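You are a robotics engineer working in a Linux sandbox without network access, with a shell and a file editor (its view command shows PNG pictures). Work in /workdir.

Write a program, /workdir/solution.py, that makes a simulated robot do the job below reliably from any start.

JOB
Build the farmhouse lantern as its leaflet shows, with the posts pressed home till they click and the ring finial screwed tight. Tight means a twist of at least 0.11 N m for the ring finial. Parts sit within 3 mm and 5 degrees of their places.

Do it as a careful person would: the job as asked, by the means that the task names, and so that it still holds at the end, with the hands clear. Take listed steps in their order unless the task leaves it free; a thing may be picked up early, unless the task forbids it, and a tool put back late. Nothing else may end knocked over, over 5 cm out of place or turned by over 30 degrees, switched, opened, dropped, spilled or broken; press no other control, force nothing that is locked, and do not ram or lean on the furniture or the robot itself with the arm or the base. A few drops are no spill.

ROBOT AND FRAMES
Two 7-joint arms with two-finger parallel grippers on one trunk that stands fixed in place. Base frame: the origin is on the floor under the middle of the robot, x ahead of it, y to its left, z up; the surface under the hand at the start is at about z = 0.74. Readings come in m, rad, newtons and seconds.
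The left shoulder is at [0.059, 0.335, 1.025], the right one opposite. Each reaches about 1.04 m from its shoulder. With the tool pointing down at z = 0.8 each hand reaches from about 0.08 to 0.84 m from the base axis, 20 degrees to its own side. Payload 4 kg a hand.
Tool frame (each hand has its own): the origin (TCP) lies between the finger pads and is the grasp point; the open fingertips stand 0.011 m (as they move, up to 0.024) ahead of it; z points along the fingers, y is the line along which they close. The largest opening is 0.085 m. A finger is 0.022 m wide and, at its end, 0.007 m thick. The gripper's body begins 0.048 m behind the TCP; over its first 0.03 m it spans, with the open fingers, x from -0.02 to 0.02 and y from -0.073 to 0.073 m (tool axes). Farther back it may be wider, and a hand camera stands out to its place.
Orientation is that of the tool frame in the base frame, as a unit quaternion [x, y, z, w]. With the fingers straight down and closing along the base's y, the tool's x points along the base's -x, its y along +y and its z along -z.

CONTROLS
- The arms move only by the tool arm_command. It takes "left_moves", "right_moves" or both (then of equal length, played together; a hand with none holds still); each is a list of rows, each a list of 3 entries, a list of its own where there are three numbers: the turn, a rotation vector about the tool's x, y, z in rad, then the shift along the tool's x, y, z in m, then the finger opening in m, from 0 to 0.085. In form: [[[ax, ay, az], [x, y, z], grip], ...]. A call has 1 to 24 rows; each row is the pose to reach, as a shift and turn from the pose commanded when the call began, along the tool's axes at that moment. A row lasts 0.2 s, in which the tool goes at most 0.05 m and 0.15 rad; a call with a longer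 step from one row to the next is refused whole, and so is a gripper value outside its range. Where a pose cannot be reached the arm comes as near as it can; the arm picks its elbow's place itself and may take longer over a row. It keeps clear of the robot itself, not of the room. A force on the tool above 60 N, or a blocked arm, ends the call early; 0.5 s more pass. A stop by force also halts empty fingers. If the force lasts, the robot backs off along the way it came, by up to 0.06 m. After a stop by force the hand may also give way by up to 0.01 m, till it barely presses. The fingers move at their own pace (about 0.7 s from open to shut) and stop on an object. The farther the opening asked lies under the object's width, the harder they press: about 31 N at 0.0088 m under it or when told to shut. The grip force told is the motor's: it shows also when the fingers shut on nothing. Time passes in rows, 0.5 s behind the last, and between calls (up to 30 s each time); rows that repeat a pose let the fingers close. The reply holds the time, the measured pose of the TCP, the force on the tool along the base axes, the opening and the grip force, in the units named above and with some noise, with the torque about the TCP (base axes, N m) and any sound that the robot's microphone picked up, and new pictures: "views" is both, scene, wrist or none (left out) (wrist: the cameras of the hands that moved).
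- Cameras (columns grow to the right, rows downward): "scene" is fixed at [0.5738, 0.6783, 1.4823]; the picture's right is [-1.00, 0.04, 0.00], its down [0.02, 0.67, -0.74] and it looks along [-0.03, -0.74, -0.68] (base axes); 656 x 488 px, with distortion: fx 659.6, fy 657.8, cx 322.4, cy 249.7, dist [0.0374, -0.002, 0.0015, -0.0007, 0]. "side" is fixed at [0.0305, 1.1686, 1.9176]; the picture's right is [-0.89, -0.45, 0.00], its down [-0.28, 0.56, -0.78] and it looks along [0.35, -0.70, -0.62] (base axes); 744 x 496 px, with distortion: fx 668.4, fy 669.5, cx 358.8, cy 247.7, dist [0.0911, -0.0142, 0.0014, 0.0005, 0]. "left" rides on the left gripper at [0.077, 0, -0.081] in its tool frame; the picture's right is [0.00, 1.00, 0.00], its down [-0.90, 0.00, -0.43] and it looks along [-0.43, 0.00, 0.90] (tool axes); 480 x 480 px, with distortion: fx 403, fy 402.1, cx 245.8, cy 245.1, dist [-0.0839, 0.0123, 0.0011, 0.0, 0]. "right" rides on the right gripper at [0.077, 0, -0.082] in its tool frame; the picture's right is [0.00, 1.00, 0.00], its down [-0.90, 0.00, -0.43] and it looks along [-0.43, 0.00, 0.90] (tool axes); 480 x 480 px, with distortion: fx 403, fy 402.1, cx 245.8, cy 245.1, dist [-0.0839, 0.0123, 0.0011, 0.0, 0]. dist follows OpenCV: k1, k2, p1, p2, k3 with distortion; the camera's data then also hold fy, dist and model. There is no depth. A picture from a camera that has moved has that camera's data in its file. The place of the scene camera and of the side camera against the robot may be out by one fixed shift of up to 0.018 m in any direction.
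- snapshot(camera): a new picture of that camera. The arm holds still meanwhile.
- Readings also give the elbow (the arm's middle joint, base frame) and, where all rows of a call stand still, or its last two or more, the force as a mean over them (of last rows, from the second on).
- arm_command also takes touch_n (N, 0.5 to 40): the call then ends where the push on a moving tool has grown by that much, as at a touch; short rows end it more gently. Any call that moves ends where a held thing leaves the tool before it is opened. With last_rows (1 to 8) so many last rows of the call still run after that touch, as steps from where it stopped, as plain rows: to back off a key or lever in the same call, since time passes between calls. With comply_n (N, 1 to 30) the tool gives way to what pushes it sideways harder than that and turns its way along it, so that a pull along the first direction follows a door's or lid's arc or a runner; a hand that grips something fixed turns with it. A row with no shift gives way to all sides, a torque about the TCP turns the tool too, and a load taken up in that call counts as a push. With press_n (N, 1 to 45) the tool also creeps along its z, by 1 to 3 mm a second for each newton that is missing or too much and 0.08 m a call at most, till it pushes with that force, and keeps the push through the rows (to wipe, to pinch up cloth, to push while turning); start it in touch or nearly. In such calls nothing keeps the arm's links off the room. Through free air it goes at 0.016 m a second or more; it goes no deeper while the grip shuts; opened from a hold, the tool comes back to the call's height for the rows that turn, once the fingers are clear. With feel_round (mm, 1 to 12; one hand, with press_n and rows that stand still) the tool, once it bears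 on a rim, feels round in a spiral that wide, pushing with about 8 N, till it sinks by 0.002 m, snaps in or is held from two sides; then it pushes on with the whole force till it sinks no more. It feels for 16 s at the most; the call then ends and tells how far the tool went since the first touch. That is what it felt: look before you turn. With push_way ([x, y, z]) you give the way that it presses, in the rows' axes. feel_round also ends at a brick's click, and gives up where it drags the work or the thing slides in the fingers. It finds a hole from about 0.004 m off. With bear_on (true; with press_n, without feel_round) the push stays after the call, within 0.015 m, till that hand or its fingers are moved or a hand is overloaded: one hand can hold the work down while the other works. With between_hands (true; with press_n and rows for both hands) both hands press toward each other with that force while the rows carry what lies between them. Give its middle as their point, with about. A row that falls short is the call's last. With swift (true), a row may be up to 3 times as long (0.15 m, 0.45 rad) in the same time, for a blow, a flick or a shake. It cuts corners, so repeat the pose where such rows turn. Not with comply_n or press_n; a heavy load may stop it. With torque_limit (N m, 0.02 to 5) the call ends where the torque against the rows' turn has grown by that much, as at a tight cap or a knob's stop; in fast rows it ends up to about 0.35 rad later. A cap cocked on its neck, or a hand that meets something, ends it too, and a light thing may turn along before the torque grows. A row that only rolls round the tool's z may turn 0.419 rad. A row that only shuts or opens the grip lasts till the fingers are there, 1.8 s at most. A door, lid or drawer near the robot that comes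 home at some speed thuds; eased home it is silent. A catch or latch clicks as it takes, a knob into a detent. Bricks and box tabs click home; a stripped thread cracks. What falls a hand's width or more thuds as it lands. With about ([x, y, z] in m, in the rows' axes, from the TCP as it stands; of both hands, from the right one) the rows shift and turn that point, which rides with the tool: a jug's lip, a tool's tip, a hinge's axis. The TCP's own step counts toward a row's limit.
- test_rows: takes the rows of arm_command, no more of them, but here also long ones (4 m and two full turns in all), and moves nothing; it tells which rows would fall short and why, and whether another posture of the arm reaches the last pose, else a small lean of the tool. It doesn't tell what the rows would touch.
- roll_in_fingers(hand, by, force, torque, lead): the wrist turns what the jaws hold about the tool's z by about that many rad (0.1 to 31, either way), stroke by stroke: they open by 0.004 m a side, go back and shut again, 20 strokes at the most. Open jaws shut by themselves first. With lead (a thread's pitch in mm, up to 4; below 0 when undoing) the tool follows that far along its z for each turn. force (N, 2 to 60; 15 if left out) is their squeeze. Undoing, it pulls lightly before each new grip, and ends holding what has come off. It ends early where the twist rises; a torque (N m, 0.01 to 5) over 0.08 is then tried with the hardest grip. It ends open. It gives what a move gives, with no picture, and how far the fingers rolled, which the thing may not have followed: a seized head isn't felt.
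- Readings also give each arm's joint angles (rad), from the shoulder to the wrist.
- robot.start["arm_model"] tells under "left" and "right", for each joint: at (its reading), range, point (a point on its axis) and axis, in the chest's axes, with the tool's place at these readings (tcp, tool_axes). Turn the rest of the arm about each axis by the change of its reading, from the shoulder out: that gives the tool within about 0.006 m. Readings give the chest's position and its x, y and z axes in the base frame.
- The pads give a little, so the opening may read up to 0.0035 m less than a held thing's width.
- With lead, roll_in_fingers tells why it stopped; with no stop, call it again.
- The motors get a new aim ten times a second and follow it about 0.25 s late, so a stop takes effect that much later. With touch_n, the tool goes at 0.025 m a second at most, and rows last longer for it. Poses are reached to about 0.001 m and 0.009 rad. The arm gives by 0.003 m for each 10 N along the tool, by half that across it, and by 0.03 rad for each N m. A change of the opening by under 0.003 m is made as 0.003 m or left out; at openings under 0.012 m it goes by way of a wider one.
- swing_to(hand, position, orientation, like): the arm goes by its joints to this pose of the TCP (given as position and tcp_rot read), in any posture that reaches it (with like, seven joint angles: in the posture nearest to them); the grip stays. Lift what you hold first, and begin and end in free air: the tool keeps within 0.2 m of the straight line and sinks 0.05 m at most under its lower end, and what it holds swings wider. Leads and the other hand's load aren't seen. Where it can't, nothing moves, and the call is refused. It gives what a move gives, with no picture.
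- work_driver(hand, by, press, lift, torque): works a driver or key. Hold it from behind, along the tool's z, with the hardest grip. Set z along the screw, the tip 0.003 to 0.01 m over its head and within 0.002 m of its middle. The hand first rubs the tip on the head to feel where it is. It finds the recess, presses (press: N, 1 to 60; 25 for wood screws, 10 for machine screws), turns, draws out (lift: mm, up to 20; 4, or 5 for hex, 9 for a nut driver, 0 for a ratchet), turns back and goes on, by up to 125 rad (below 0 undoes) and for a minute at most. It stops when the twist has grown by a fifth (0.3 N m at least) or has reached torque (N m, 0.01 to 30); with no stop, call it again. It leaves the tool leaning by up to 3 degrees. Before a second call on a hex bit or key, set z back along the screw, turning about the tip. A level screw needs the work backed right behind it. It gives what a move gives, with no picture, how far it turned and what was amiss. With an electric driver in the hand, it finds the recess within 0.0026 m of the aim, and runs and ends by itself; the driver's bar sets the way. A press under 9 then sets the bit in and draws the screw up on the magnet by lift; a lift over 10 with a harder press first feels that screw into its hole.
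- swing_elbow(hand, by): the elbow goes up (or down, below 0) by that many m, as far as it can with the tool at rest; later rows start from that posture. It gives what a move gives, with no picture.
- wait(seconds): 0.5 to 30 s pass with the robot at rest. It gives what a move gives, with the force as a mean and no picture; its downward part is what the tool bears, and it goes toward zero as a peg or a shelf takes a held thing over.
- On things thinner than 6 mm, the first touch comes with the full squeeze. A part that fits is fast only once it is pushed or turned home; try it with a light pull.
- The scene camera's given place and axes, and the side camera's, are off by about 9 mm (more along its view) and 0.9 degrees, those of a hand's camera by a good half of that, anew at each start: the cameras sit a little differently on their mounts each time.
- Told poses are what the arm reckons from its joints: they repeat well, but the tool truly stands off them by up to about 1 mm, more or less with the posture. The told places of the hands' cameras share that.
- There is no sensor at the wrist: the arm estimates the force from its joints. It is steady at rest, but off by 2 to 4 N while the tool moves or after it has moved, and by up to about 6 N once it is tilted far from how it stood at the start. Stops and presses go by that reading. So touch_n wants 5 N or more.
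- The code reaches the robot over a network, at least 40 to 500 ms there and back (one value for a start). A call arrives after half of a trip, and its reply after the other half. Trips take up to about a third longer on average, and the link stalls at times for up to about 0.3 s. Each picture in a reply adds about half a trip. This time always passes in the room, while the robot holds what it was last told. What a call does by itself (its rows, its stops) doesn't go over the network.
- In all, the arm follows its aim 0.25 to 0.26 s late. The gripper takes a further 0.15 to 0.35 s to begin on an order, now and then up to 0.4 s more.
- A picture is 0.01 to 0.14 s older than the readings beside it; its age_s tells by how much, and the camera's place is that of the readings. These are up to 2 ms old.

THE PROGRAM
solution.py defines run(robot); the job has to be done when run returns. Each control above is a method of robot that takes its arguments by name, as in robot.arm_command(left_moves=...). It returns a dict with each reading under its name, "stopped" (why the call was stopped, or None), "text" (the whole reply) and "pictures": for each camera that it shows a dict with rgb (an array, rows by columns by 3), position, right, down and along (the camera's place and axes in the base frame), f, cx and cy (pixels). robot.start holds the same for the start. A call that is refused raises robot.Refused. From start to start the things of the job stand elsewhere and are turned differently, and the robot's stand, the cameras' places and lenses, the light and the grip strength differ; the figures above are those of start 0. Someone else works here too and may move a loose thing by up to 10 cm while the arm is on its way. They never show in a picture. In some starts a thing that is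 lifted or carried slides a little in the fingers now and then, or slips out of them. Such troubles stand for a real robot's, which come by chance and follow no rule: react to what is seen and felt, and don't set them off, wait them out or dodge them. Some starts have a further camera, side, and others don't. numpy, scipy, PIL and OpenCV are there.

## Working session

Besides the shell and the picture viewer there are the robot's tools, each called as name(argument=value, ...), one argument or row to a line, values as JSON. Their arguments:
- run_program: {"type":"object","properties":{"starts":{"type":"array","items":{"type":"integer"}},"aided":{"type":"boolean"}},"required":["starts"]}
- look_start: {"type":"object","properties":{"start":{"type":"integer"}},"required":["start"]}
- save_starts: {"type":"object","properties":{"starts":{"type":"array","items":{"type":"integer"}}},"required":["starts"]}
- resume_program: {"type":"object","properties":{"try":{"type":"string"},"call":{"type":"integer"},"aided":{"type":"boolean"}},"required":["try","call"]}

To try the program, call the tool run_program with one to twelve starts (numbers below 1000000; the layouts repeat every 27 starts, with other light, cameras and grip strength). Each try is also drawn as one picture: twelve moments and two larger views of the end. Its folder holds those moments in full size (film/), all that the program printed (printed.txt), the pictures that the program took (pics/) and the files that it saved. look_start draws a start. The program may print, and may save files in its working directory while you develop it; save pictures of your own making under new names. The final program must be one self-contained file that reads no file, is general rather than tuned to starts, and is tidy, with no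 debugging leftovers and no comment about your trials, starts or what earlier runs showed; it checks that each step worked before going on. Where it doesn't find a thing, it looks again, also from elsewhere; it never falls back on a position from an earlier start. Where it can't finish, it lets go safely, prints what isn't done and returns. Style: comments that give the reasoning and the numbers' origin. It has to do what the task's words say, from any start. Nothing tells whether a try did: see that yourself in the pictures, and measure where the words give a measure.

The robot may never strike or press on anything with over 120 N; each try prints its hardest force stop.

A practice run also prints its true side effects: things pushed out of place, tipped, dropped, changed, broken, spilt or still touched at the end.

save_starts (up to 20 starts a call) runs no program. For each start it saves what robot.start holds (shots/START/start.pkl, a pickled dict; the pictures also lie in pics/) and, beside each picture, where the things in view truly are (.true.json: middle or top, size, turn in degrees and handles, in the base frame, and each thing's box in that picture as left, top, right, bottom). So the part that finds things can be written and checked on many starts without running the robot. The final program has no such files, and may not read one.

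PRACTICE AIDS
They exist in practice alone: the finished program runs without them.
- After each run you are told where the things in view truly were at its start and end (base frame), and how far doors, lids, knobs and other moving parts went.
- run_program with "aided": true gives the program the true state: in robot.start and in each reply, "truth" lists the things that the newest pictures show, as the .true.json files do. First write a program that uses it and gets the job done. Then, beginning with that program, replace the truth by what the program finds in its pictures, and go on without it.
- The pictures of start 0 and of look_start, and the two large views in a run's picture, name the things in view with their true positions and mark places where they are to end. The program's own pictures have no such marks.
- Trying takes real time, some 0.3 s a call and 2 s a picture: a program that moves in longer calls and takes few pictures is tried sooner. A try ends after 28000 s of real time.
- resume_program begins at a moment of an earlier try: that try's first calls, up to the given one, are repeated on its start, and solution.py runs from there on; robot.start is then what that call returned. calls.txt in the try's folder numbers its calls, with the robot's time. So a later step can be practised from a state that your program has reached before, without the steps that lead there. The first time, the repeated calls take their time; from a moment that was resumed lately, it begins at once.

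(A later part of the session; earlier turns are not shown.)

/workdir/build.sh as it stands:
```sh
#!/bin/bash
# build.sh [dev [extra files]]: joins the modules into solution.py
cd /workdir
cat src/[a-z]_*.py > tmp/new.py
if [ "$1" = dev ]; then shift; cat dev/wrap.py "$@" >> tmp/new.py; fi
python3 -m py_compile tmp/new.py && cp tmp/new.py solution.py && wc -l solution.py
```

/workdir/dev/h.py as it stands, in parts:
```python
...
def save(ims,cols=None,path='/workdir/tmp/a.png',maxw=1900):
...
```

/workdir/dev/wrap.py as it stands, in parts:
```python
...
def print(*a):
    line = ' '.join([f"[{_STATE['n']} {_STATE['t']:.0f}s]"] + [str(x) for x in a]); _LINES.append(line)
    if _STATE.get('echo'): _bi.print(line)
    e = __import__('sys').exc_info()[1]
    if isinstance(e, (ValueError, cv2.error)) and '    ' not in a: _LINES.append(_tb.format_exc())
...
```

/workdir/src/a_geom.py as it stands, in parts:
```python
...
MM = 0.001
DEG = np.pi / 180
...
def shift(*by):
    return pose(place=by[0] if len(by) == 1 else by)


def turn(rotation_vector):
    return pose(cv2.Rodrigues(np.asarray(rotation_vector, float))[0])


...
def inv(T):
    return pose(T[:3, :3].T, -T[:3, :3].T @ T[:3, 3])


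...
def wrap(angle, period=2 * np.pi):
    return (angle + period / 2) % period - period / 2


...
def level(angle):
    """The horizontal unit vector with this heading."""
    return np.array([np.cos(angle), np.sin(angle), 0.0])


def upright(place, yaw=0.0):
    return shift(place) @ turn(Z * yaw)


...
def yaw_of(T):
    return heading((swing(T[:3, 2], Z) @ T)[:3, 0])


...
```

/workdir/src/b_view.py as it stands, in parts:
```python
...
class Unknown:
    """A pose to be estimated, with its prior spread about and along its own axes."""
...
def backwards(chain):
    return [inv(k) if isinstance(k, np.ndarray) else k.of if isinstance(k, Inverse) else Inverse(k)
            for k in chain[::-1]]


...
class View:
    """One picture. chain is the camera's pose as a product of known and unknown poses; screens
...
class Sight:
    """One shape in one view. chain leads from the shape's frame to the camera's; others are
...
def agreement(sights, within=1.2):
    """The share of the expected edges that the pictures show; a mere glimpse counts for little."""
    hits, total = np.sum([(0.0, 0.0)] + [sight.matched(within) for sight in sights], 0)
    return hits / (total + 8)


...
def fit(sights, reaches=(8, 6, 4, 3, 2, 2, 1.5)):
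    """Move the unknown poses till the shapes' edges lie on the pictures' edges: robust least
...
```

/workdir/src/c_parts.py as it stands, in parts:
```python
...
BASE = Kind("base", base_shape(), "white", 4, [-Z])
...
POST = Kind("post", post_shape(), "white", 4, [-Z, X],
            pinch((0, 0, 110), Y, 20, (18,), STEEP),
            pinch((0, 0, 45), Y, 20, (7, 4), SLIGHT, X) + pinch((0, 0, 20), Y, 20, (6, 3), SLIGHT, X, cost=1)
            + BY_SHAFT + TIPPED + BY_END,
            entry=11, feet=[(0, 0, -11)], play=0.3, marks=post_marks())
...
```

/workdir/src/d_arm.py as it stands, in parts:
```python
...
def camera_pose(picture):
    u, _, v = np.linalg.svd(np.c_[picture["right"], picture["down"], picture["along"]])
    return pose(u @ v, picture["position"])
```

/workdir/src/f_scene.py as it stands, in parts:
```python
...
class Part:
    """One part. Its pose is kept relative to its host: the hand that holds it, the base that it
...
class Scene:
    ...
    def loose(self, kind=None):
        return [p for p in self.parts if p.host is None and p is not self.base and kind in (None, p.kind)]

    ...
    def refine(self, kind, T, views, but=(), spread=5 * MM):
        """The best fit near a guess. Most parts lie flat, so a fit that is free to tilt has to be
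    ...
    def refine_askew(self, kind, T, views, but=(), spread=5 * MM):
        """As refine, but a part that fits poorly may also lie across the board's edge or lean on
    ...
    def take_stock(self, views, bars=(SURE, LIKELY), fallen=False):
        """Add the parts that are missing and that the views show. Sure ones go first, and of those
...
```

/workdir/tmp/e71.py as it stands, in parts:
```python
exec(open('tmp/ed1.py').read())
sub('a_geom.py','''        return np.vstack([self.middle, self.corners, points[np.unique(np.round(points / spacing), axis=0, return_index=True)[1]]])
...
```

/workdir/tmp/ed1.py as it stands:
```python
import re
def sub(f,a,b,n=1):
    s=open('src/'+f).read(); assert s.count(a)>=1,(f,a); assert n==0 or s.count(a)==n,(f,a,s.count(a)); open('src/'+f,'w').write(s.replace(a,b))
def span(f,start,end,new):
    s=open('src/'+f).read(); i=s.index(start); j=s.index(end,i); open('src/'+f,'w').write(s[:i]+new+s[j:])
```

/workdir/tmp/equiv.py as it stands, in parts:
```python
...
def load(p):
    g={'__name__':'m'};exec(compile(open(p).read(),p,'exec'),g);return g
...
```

View /workdir/runs/035_start349/film.png

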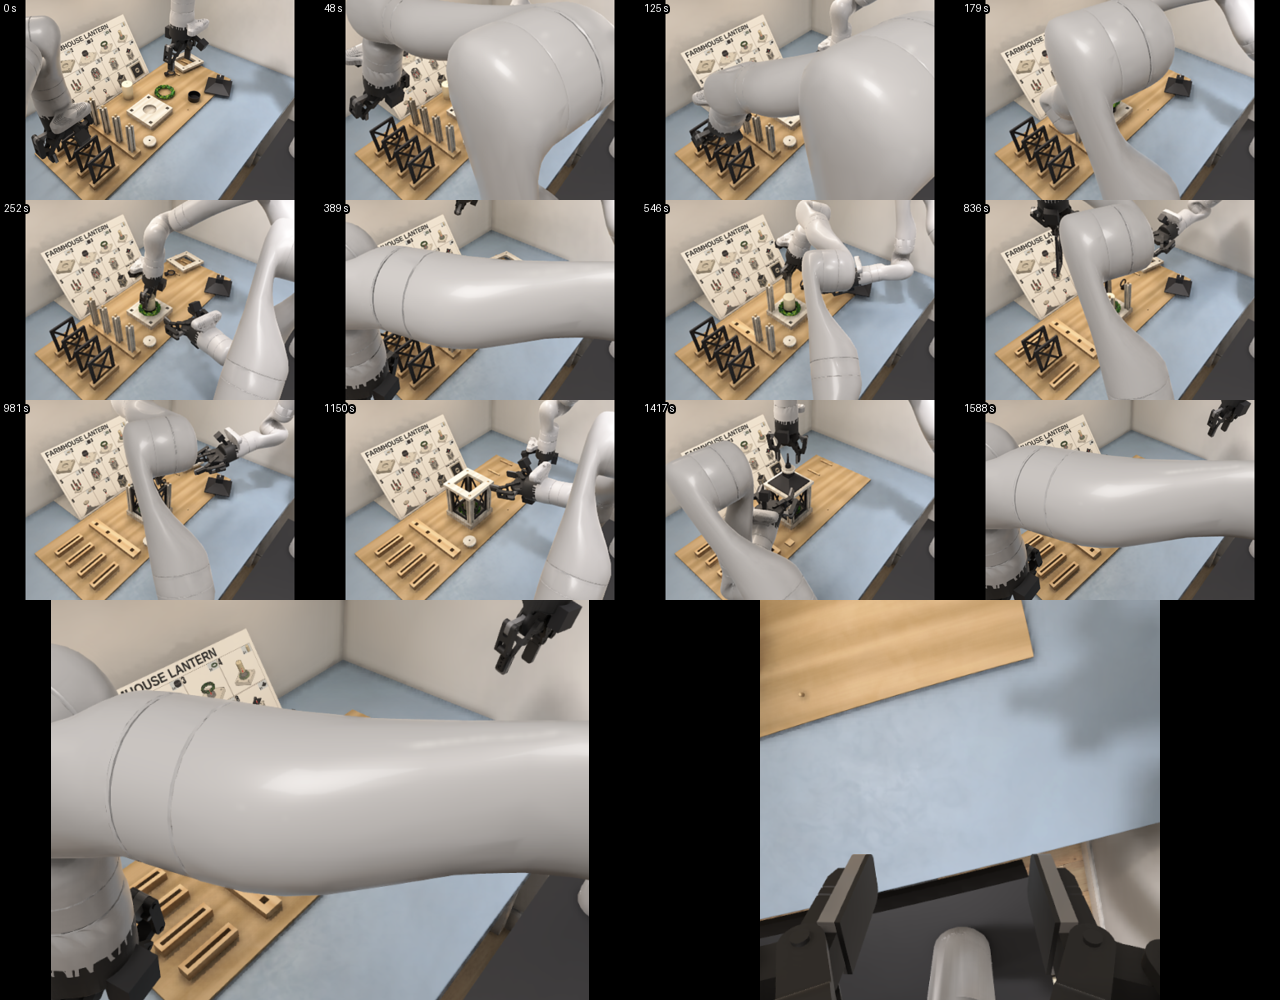

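View /workdir/runs/035_start331/film.png

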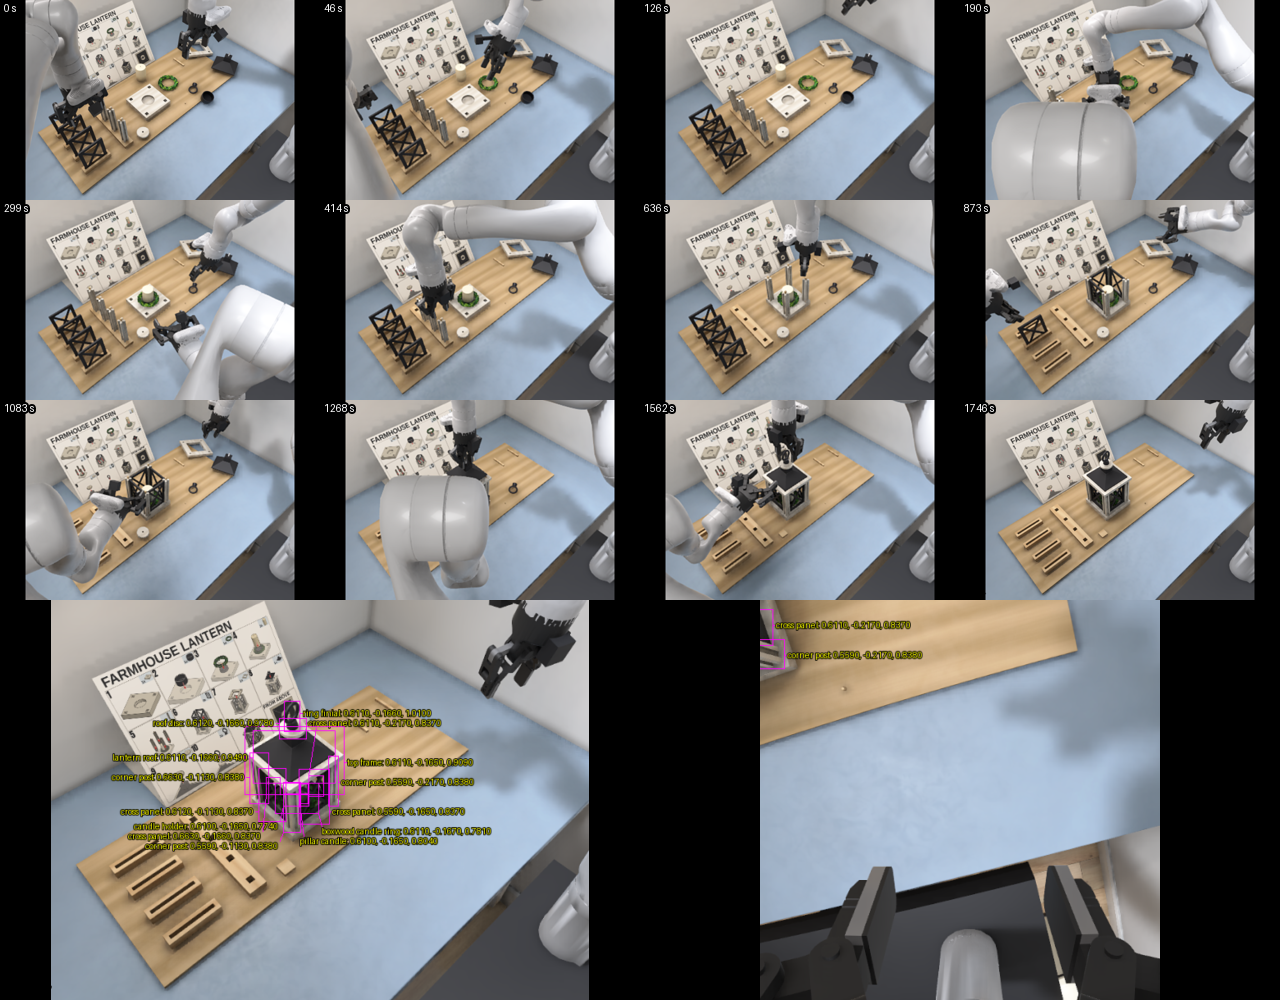

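View /workdir/runs/035_start342/film.png

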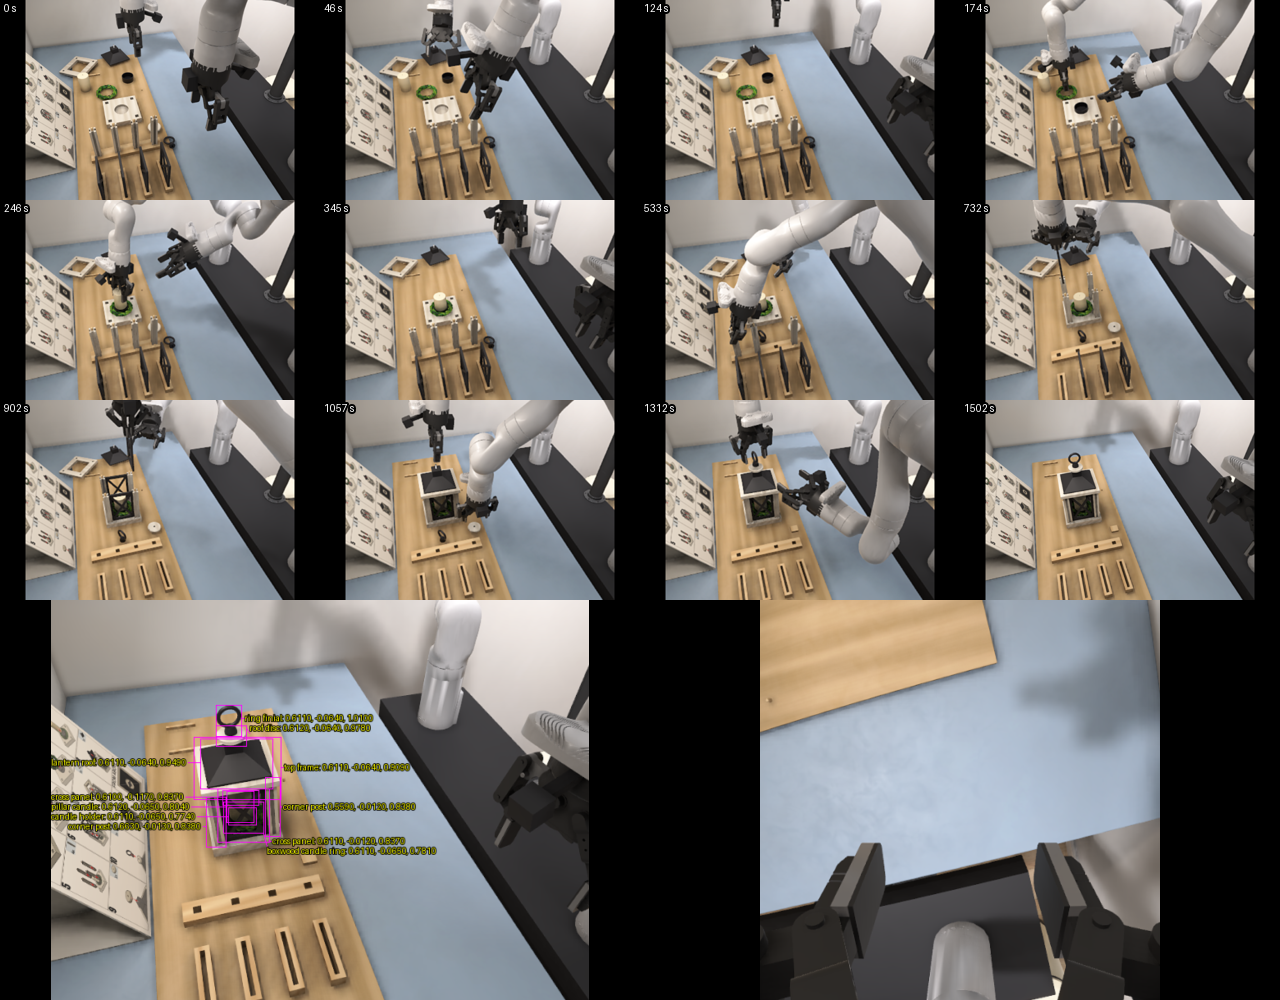

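```bash
cd /workdir && cat > dev/sheet.py <<'E'
import sys,glob,os
from PIL import Image,ImageDraw
run,a,b=sys.argv[1],int(sys.argv[2]),int(sys.argv[3]);S=int(sys.argv[4]) if len(sys.argv)>4 else 240
fs=[f for f in sorted(glob.glob(f'/workdir/runs/{run}/pics/*.png')) if a<=int(os.path.basename(f).split('_')[0])<=b]
cols=1440//S;M=Image.new('RGB',(cols*S,S*((len(fs)+cols-1)//cols)))
for k,f in enumerate(fs):
    im=Image.open(f).resize((S,S),Image.LANCZOS);ImageDraw.Draw(im).text((3,3),os.path.basename(f)[:-4],fill=(255,0,0));M.paste(im,(k%cols*S,k//cols*S))
M.save(sys.argv[5] if len(sys.argv)>5 else '/workdir/tmp/v.png');print(len(fs))
E
python3 dev/sheet.py 035_start349 185 290 240 tmp/v1.png; python3 dev/sheet.py 035_start342 150 250 240 tmp/v2.png
```

```text
19
21
```

View /workdir/tmp/v1.png

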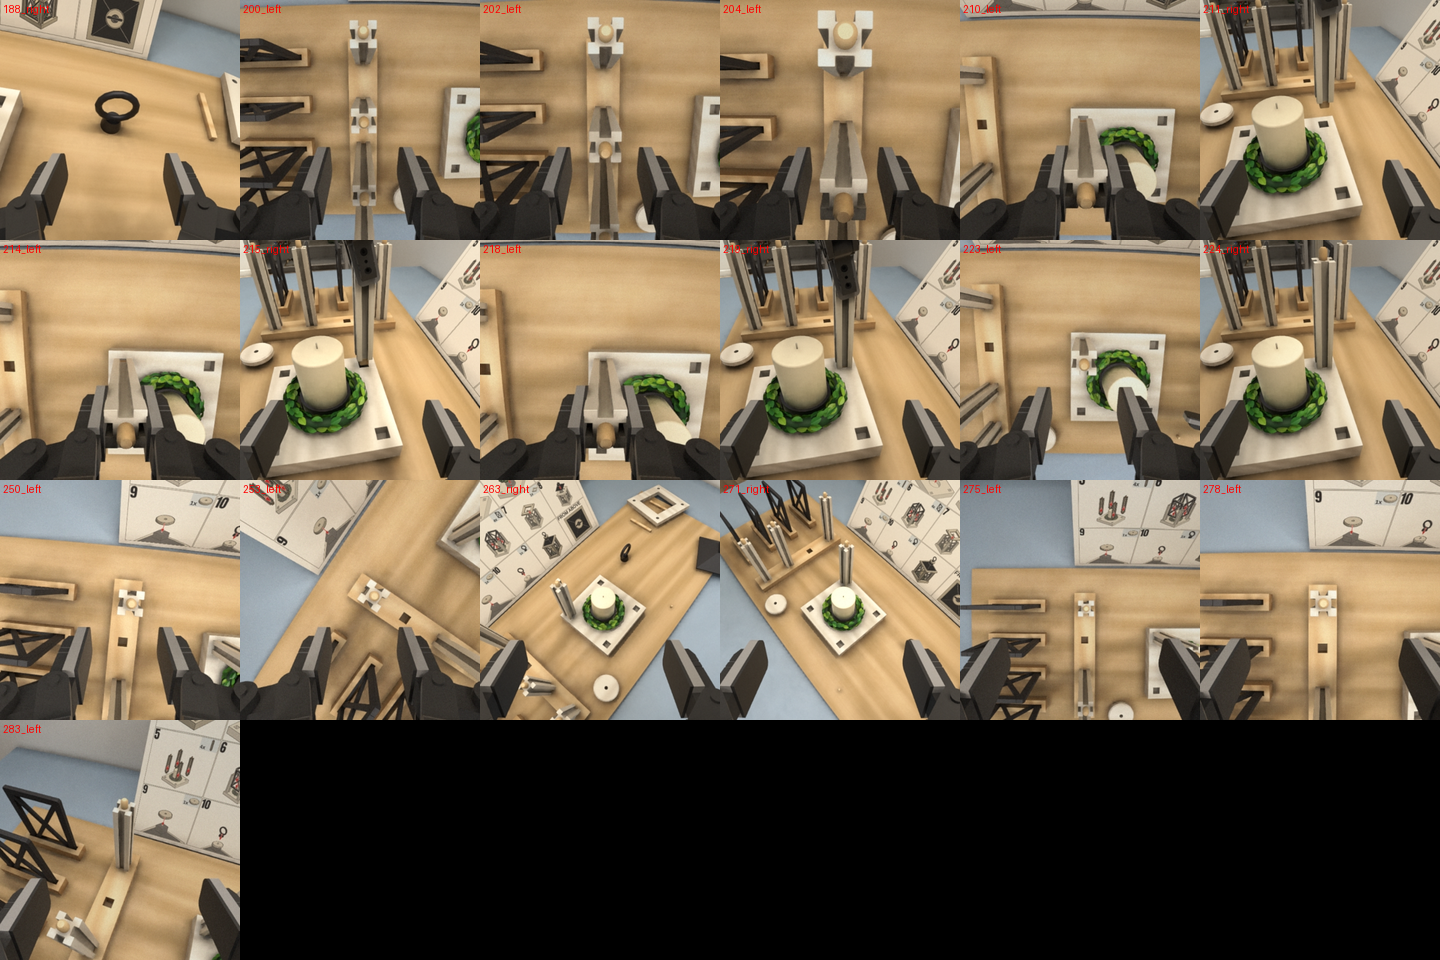

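View /workdir/tmp/v2.png

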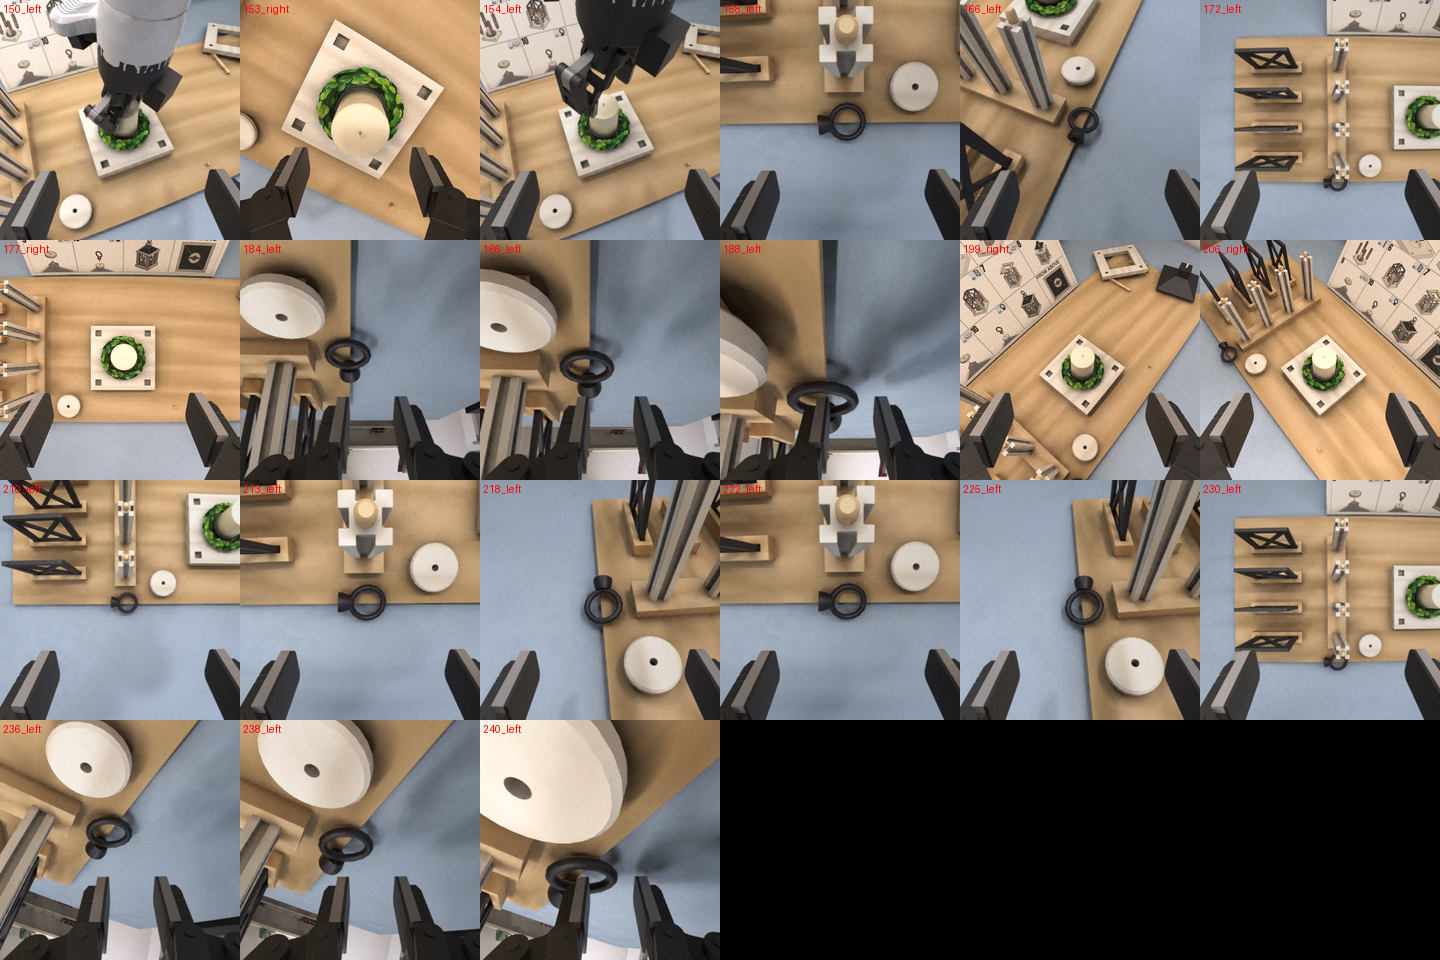

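```bash
cd /workdir && cat > dev/s65.py <<'E'
exec(open('/workdir/dev/h.py').read())
import json,os
run,bx,by=sys.argv[1],0.61,-0.115
pics=[]
for f in sorted(glob.glob(f'/workdir/runs/{run}/pics/*.json')):
    n,cam=os.path.basename(f)[:-5].split('_')
    if cam not in('left','right') or int(n)>300: continue
    p=json.load(open(f));p['rgb']=np.array(Image.open(f[:-4]+'png').convert('RGB'));pics.append((int(n),cam,p))
B=shift(bx,by,0.773)
M={c:Unknown(np.eye(4),0.6*DEG,6*MM) for c in('left','right')}
early=[View(p,[camera_pose(p),M[c]]) for n,c,p in pics[:12]]
S=[Sight(v,BASE.shape,backwards(v.chain)+[B]) for v in early]
fit(S,np.geomspace(20,1.5,14));print('calib',agreement(S))
sc=Scene(0.74);sc.board=shift(bx+0.02,by,0.749);sc.base=Part(BASE,B);sc.parts=[sc.base]
for num in (250,278):
    n,c,p=next(x for x in pics if x[0]==num);v=View(p,[camera_pose(p),M[c].T])
    for dx in (0,2,-2):
      for dy in (0,2,-2):
        row=[]
        for yaw in (0,3,30,-30):
            T=upright((0.72+dx*MM,0.075+dy*MM,0.765),yaw*DEG);f=sc.refine(POST,T,[v],(),2.5*MM)
            row.append('%5.1f %.2f %4d'%(yaw_of(f.T)/DEG,f.edges,f.length))
        print(num,dx,dy,' | '.join(row))
E
OMP_NUM_THREADS=1 python3 dev/s65.py 035_start349; grep -h "no longer\|otherwise" runs/03[0-3]_*/printed.txt | sort | uniq -c
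```

```text
calib 0.7955934117474128
250 0 0  -0.5 0.83   72 |  -0.5 0.84   72 |  -0.5 0.84   72 |  -0.6 0.83   72
250 0 2  -0.5 0.84   72 |  -0.5 0.84   72 |  22.3 0.47   87 | -40.5 0.41   92
250 0 -2  -0.5 0.84   72 |  -0.5 0.84   72 |  -0.5 0.84   72 |  -0.6 0.83   72
250 2 0  -0.5 0.84   72 |  -0.5 0.84   72 |  -0.5 0.84   72 |  -0.5 0.85   80
250 2 2  -0.5 0.84   72 |  -0.5 0.83   72 |  15.6 0.47   82 | -25.9 0.47   81
250 2 -2  -0.5 0.84   72 |  -0.5 0.83   72 |  -0.5 0.83   72 |  -0.6 0.83   72
250 -2 0  -0.5 0.84   72 |  -0.5 0.84   72 |  65.3 0.50   81 | -29.1 0.42   86
250 -2 2  -0.5 0.83   72 |  -0.5 0.83   72 |  30.5 0.41   75 | -25.9 0.47   81
250 -2 -2  -0.5 0.83   72 |  -0.5 0.83   72 |  -0.5 0.84   72 |  -0.6 0.83   72
278 0 0  -0.5 0.78   54 |  -0.5 0.80   55 |  -0.4 0.78   54 |  -0.7 0.73   54
278 0 2  -0.5 0.77   55 |  -0.4 0.78   55 |  37.7 0.43   62 | -26.4 0.54   60
278 0 -2  -0.3 0.79   54 |  -0.4 0.78   55 |  -0.5 0.79   55 |  -0.7 0.74   55
278 2 0  -0.5 0.79   55 |  -0.5 0.74   55 |  -0.4 0.79   55 |  -0.5 0.77   55
278 2 2  -0.4 0.79   55 |  -0.4 0.80   55 |  27.4 0.40   71 | -34.4 0.43   55
278 2 -2  -0.4 0.79   55 |  -0.4 0.80   55 |  -0.5 0.78   55 |  -0.7 0.73   55
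278 -2 0  -0.6 0.74   55 |  -0.5 0.74   55 |  31.5 0.39   69 | -33.7 0.51   55
278 -2 2  -0.6 0.74   54 |   0.1 0.45   67 |  27.6 0.38   70 | -25.1 0.44   70
278 -2 -2  -0.6 0.74   54 |  -0.4 0.80   55 |  25.8 0.38   66 | -25.1 0.44   70
```

```bash
cd /workdir && cat > dev/s66.py <<'E'
src=open('/workdir/dev/s65.py').read().split('for num in')[0];exec(src)
print([(n,c) for n,c,p in pics[:10]])
wide=[View(p,[camera_pose(p),M[c].T]) for n,c,p in pics[2:5]]
sc.take_stock(wide)
for p in sc.loose(POST): print('survey',six(inv(upright((0.72,0.075,0.765)))@p.T))
part=max(sc.loose(POST),key=lambda p:p.T[0,3]);T=part.T
for q in sc.loose(POST):
    if abs(q.T[0,3]-0.655)<0.02: sc.parts.remove(q)
for num in (250,253):
    n,c,p=next(x for x in pics if x[0]==num);v=View(p,[camera_pose(p),M[c].T])
    f=sc.refine_askew(POST,T,[v],[part],2.5*MM);T=f.T;print(num,six(inv(upright((0.72,0.075,0.765)))@T),f.edges)
n,c,p=next(x for x in pics if x[0]==250);v=View(p,[camera_pose(p),M[c].T])
rng=np.random.default_rng(0)
for sig in (1.5,3,4.5):
    ok=0
    for k in range(30):
        d=rng.normal(0,sig*MM,2);T=upright((0.72+d[0],0.075+d[1],0.765),rng.normal(0,4*DEG));f=sc.refine_askew(POST,T,[v],[part],2.5*MM);ok+=abs(wrap(yaw_of(f.T),np.pi/2))<3*DEG
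    print(sig,ok)
E
OMP_NUM_THREADS=1 python3 dev/s66.py 035_start349
```

```text
calib 0.7955934117474128
[(0, 'left'), (0, 'right'), (5, 'right'), (8, 'right'), (13, 'left'), (20, 'right'), (27, 'right'), (33, 'left'), (42, 'left'), (54, 'right')]
survey [   0.018    0.077    0.199 -130.384    0.166   -1.153]
survey [ -0.124   0.007  89.558 -65.007  -0.113  -1.166]
survey [-0.005 -0.018 -1.014  3.405  3.961 -0.97 ]
250 [ 0.057  0.001 -0.522  1.296 -1.446 -0.894] 0.8361328452708544
253 [ 0.035 -0.022 -0.743 -0.678 -1.291 -0.988] 0.8278594335034514
1.5 30
3 24
4.5 15
```

```bash
cd /workdir && grep -n "def refine_askew" -A24 src/f_scene.py
```

```text
193:    def refine_askew(self, kind, T, views, but=(), spread=5 * MM):
194-        """As refine, but a part that fits poorly may also lie across the board's edge or lean on
195-        something. With so many starts, false fits agree by up to 0.75. What stands in a rack can't
196-        lean, though a post may be turned far otherwise, and a panel seen edge-on always fits poorly."""
197-        best, others = self.refine(kind, T, views, but, spread), self.others(*but)
198-
199-        def best_of(start, turns):
200-            starts = [self.resting(kind, turn_about(apply(start, kind.shape.middle), by * DEG) @ start) for by in turns]
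201-            return max((self.fitting(kind, S, views, others, 4 * MM, 8 * DEG) for S in starts),
202-                       key=lambda found: found.edges)
203-
204-        if kind is POST and best.edges < 0.8:
205-            best = max([best] + [self.refine(kind, T @ turn(Z * by * DEG), views, but, spread) for by in (30, -30)],
206-                       key=lambda found: found.edges)
207-        if best.edges > (0.45 if kind in (POST, PANEL) and tilt_of(best.T) < 5 * DEG else 0.8):
208-            return best
209-        leaning = best_of(best.T, [by * level(way * DEG) for by in (15, 30) for way in range(0, 360, 45)])
210-        leaning = best_of(leaning.T, [by * Z for by in (0, 10, -10, 20, -20)])
211-        return leaning if leaning.edges > max(best.edges + 0.12, 0.78) else best
212-
213-    def way_round(self, part, views):
214-        """Over 0 if a part's marks show where its pose puts them, under 0 if they show with its ends swapped."""
215-        kind, others, balance = part.kind, self.others(part), 0.0
216-        for view in views:
217-            T = self.fitting(kind, part.T, [view], others, 1.5 * MM, 1 * DEG).T
```

```bash
cd /workdir && cat > tmp/e72.py <<'E'
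exec(open('tmp/ed1.py').read())
sub('f_scene.py','''        something. With so many starts, false fits agree by up to 0.75. What stands in a rack can't
        lean, though a post may be turned far otherwise, and a panel seen edge-on always fits poorly."""
''','''        something. With so many guesses, false fits agree by up to 0.75. What stands in a rack can't
        lean, and a panel seen edge-on always fits poorly. A post seen end-on has an edge every 4 mm,
        so its fit may be trapped further aside, or turned far otherwise."""
''')
sub('f_scene.py','''            best = max([best] + [self.refine(kind, T @ turn(Z * by * DEG), views, but, spread) for by in (30, -30)],
                       key=lambda found: found.edges)
''','''            guesses = [T @ turn(Z * by * DEG) for by in (30, -30)]
            guesses += [shift(5 * MM * level(way * DEG)) @ T for way in range(45, 360, 90) if best.edges < 0.7]
            best = max([best] + [self.refine(kind, S, views, but, spread) for S in guesses], key=lambda f: f.edges)
''')
E
python3 tmp/e72.py && time OMP_NUM_THREADS=1 python3 dev/s66.py 035_start349; grep -n -i "start" src/*.py | grep "#\|\"\"\"" | cut -c1-170
```

```text
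calib 0.7955934117474128
[(0, 'left'), (0, 'right'), (5, 'right'), (8, 'right'), (13, 'left'), (20, 'right'), (27, 'right'), (33, 'left'), (42, 'left'), (54, 'right')]
survey [   0.018    0.077    0.199 -130.384    0.166   -1.153]
survey [ -0.124   0.007  89.558 -65.007  -0.113  -1.166]
survey [-0.005 -0.018 -1.014  3.405  3.961 -0.97 ]
250 [ 0.057  0.001 -0.522  1.296 -1.446 -0.894] 0.8361328452708544
253 [ 0.035 -0.022 -0.743 -0.678 -1.291 -0.988] 0.8278594335034514
1.5 30
3 30
4.5 26
src/f_scene.py:159:        """Fit a loose part's edges, starting from a guess."""
src/f_scene.py:174:        clearly better. Edges that run side by side can trap a fit, so a poor one starts anew."""
src/h_align.py:41:    """The start of the stud's thread. It takes the finial at any turn, and leads it down from there."""
src/h_align.py:131:    started; here all slides are tried, on the slope of the pictures across the part's edges."""
src/i_work.py:403:        It is one call, since a touch counts from the call's start."""
src/j_job.py:296:        """Half a turn at a time. The thread is started under a light push. While the finial runs
src/j_job.py:307:            start, lag, tight = hand.rolled, 13 * DEG * forked, False   # the ring's play in the fork
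real	1m28.045s
user	1m27.797s
sys	0m0.104s
```

```bash
cd /workdir && ./build.sh && awk 'length>120' solution.py | wc -l && tail -12 solution.py && OMP_NUM_THREADS=1 python3 dev/mock.py "[2]"
```

```text
3032 solution.py
0
        self.persist("ring finial", self.screw_on, self.seat)


def run(robot):
    builder = Builder(robot)
    try:
        builder.build()
        print("The lantern is built.")
    except Unfinished as step:
        print(f"Not done: {step}, and the steps after it.")
    finally:
        builder.leave_off()
layout 2 t 1004 swings 169 short rows 0  cpu 33
```

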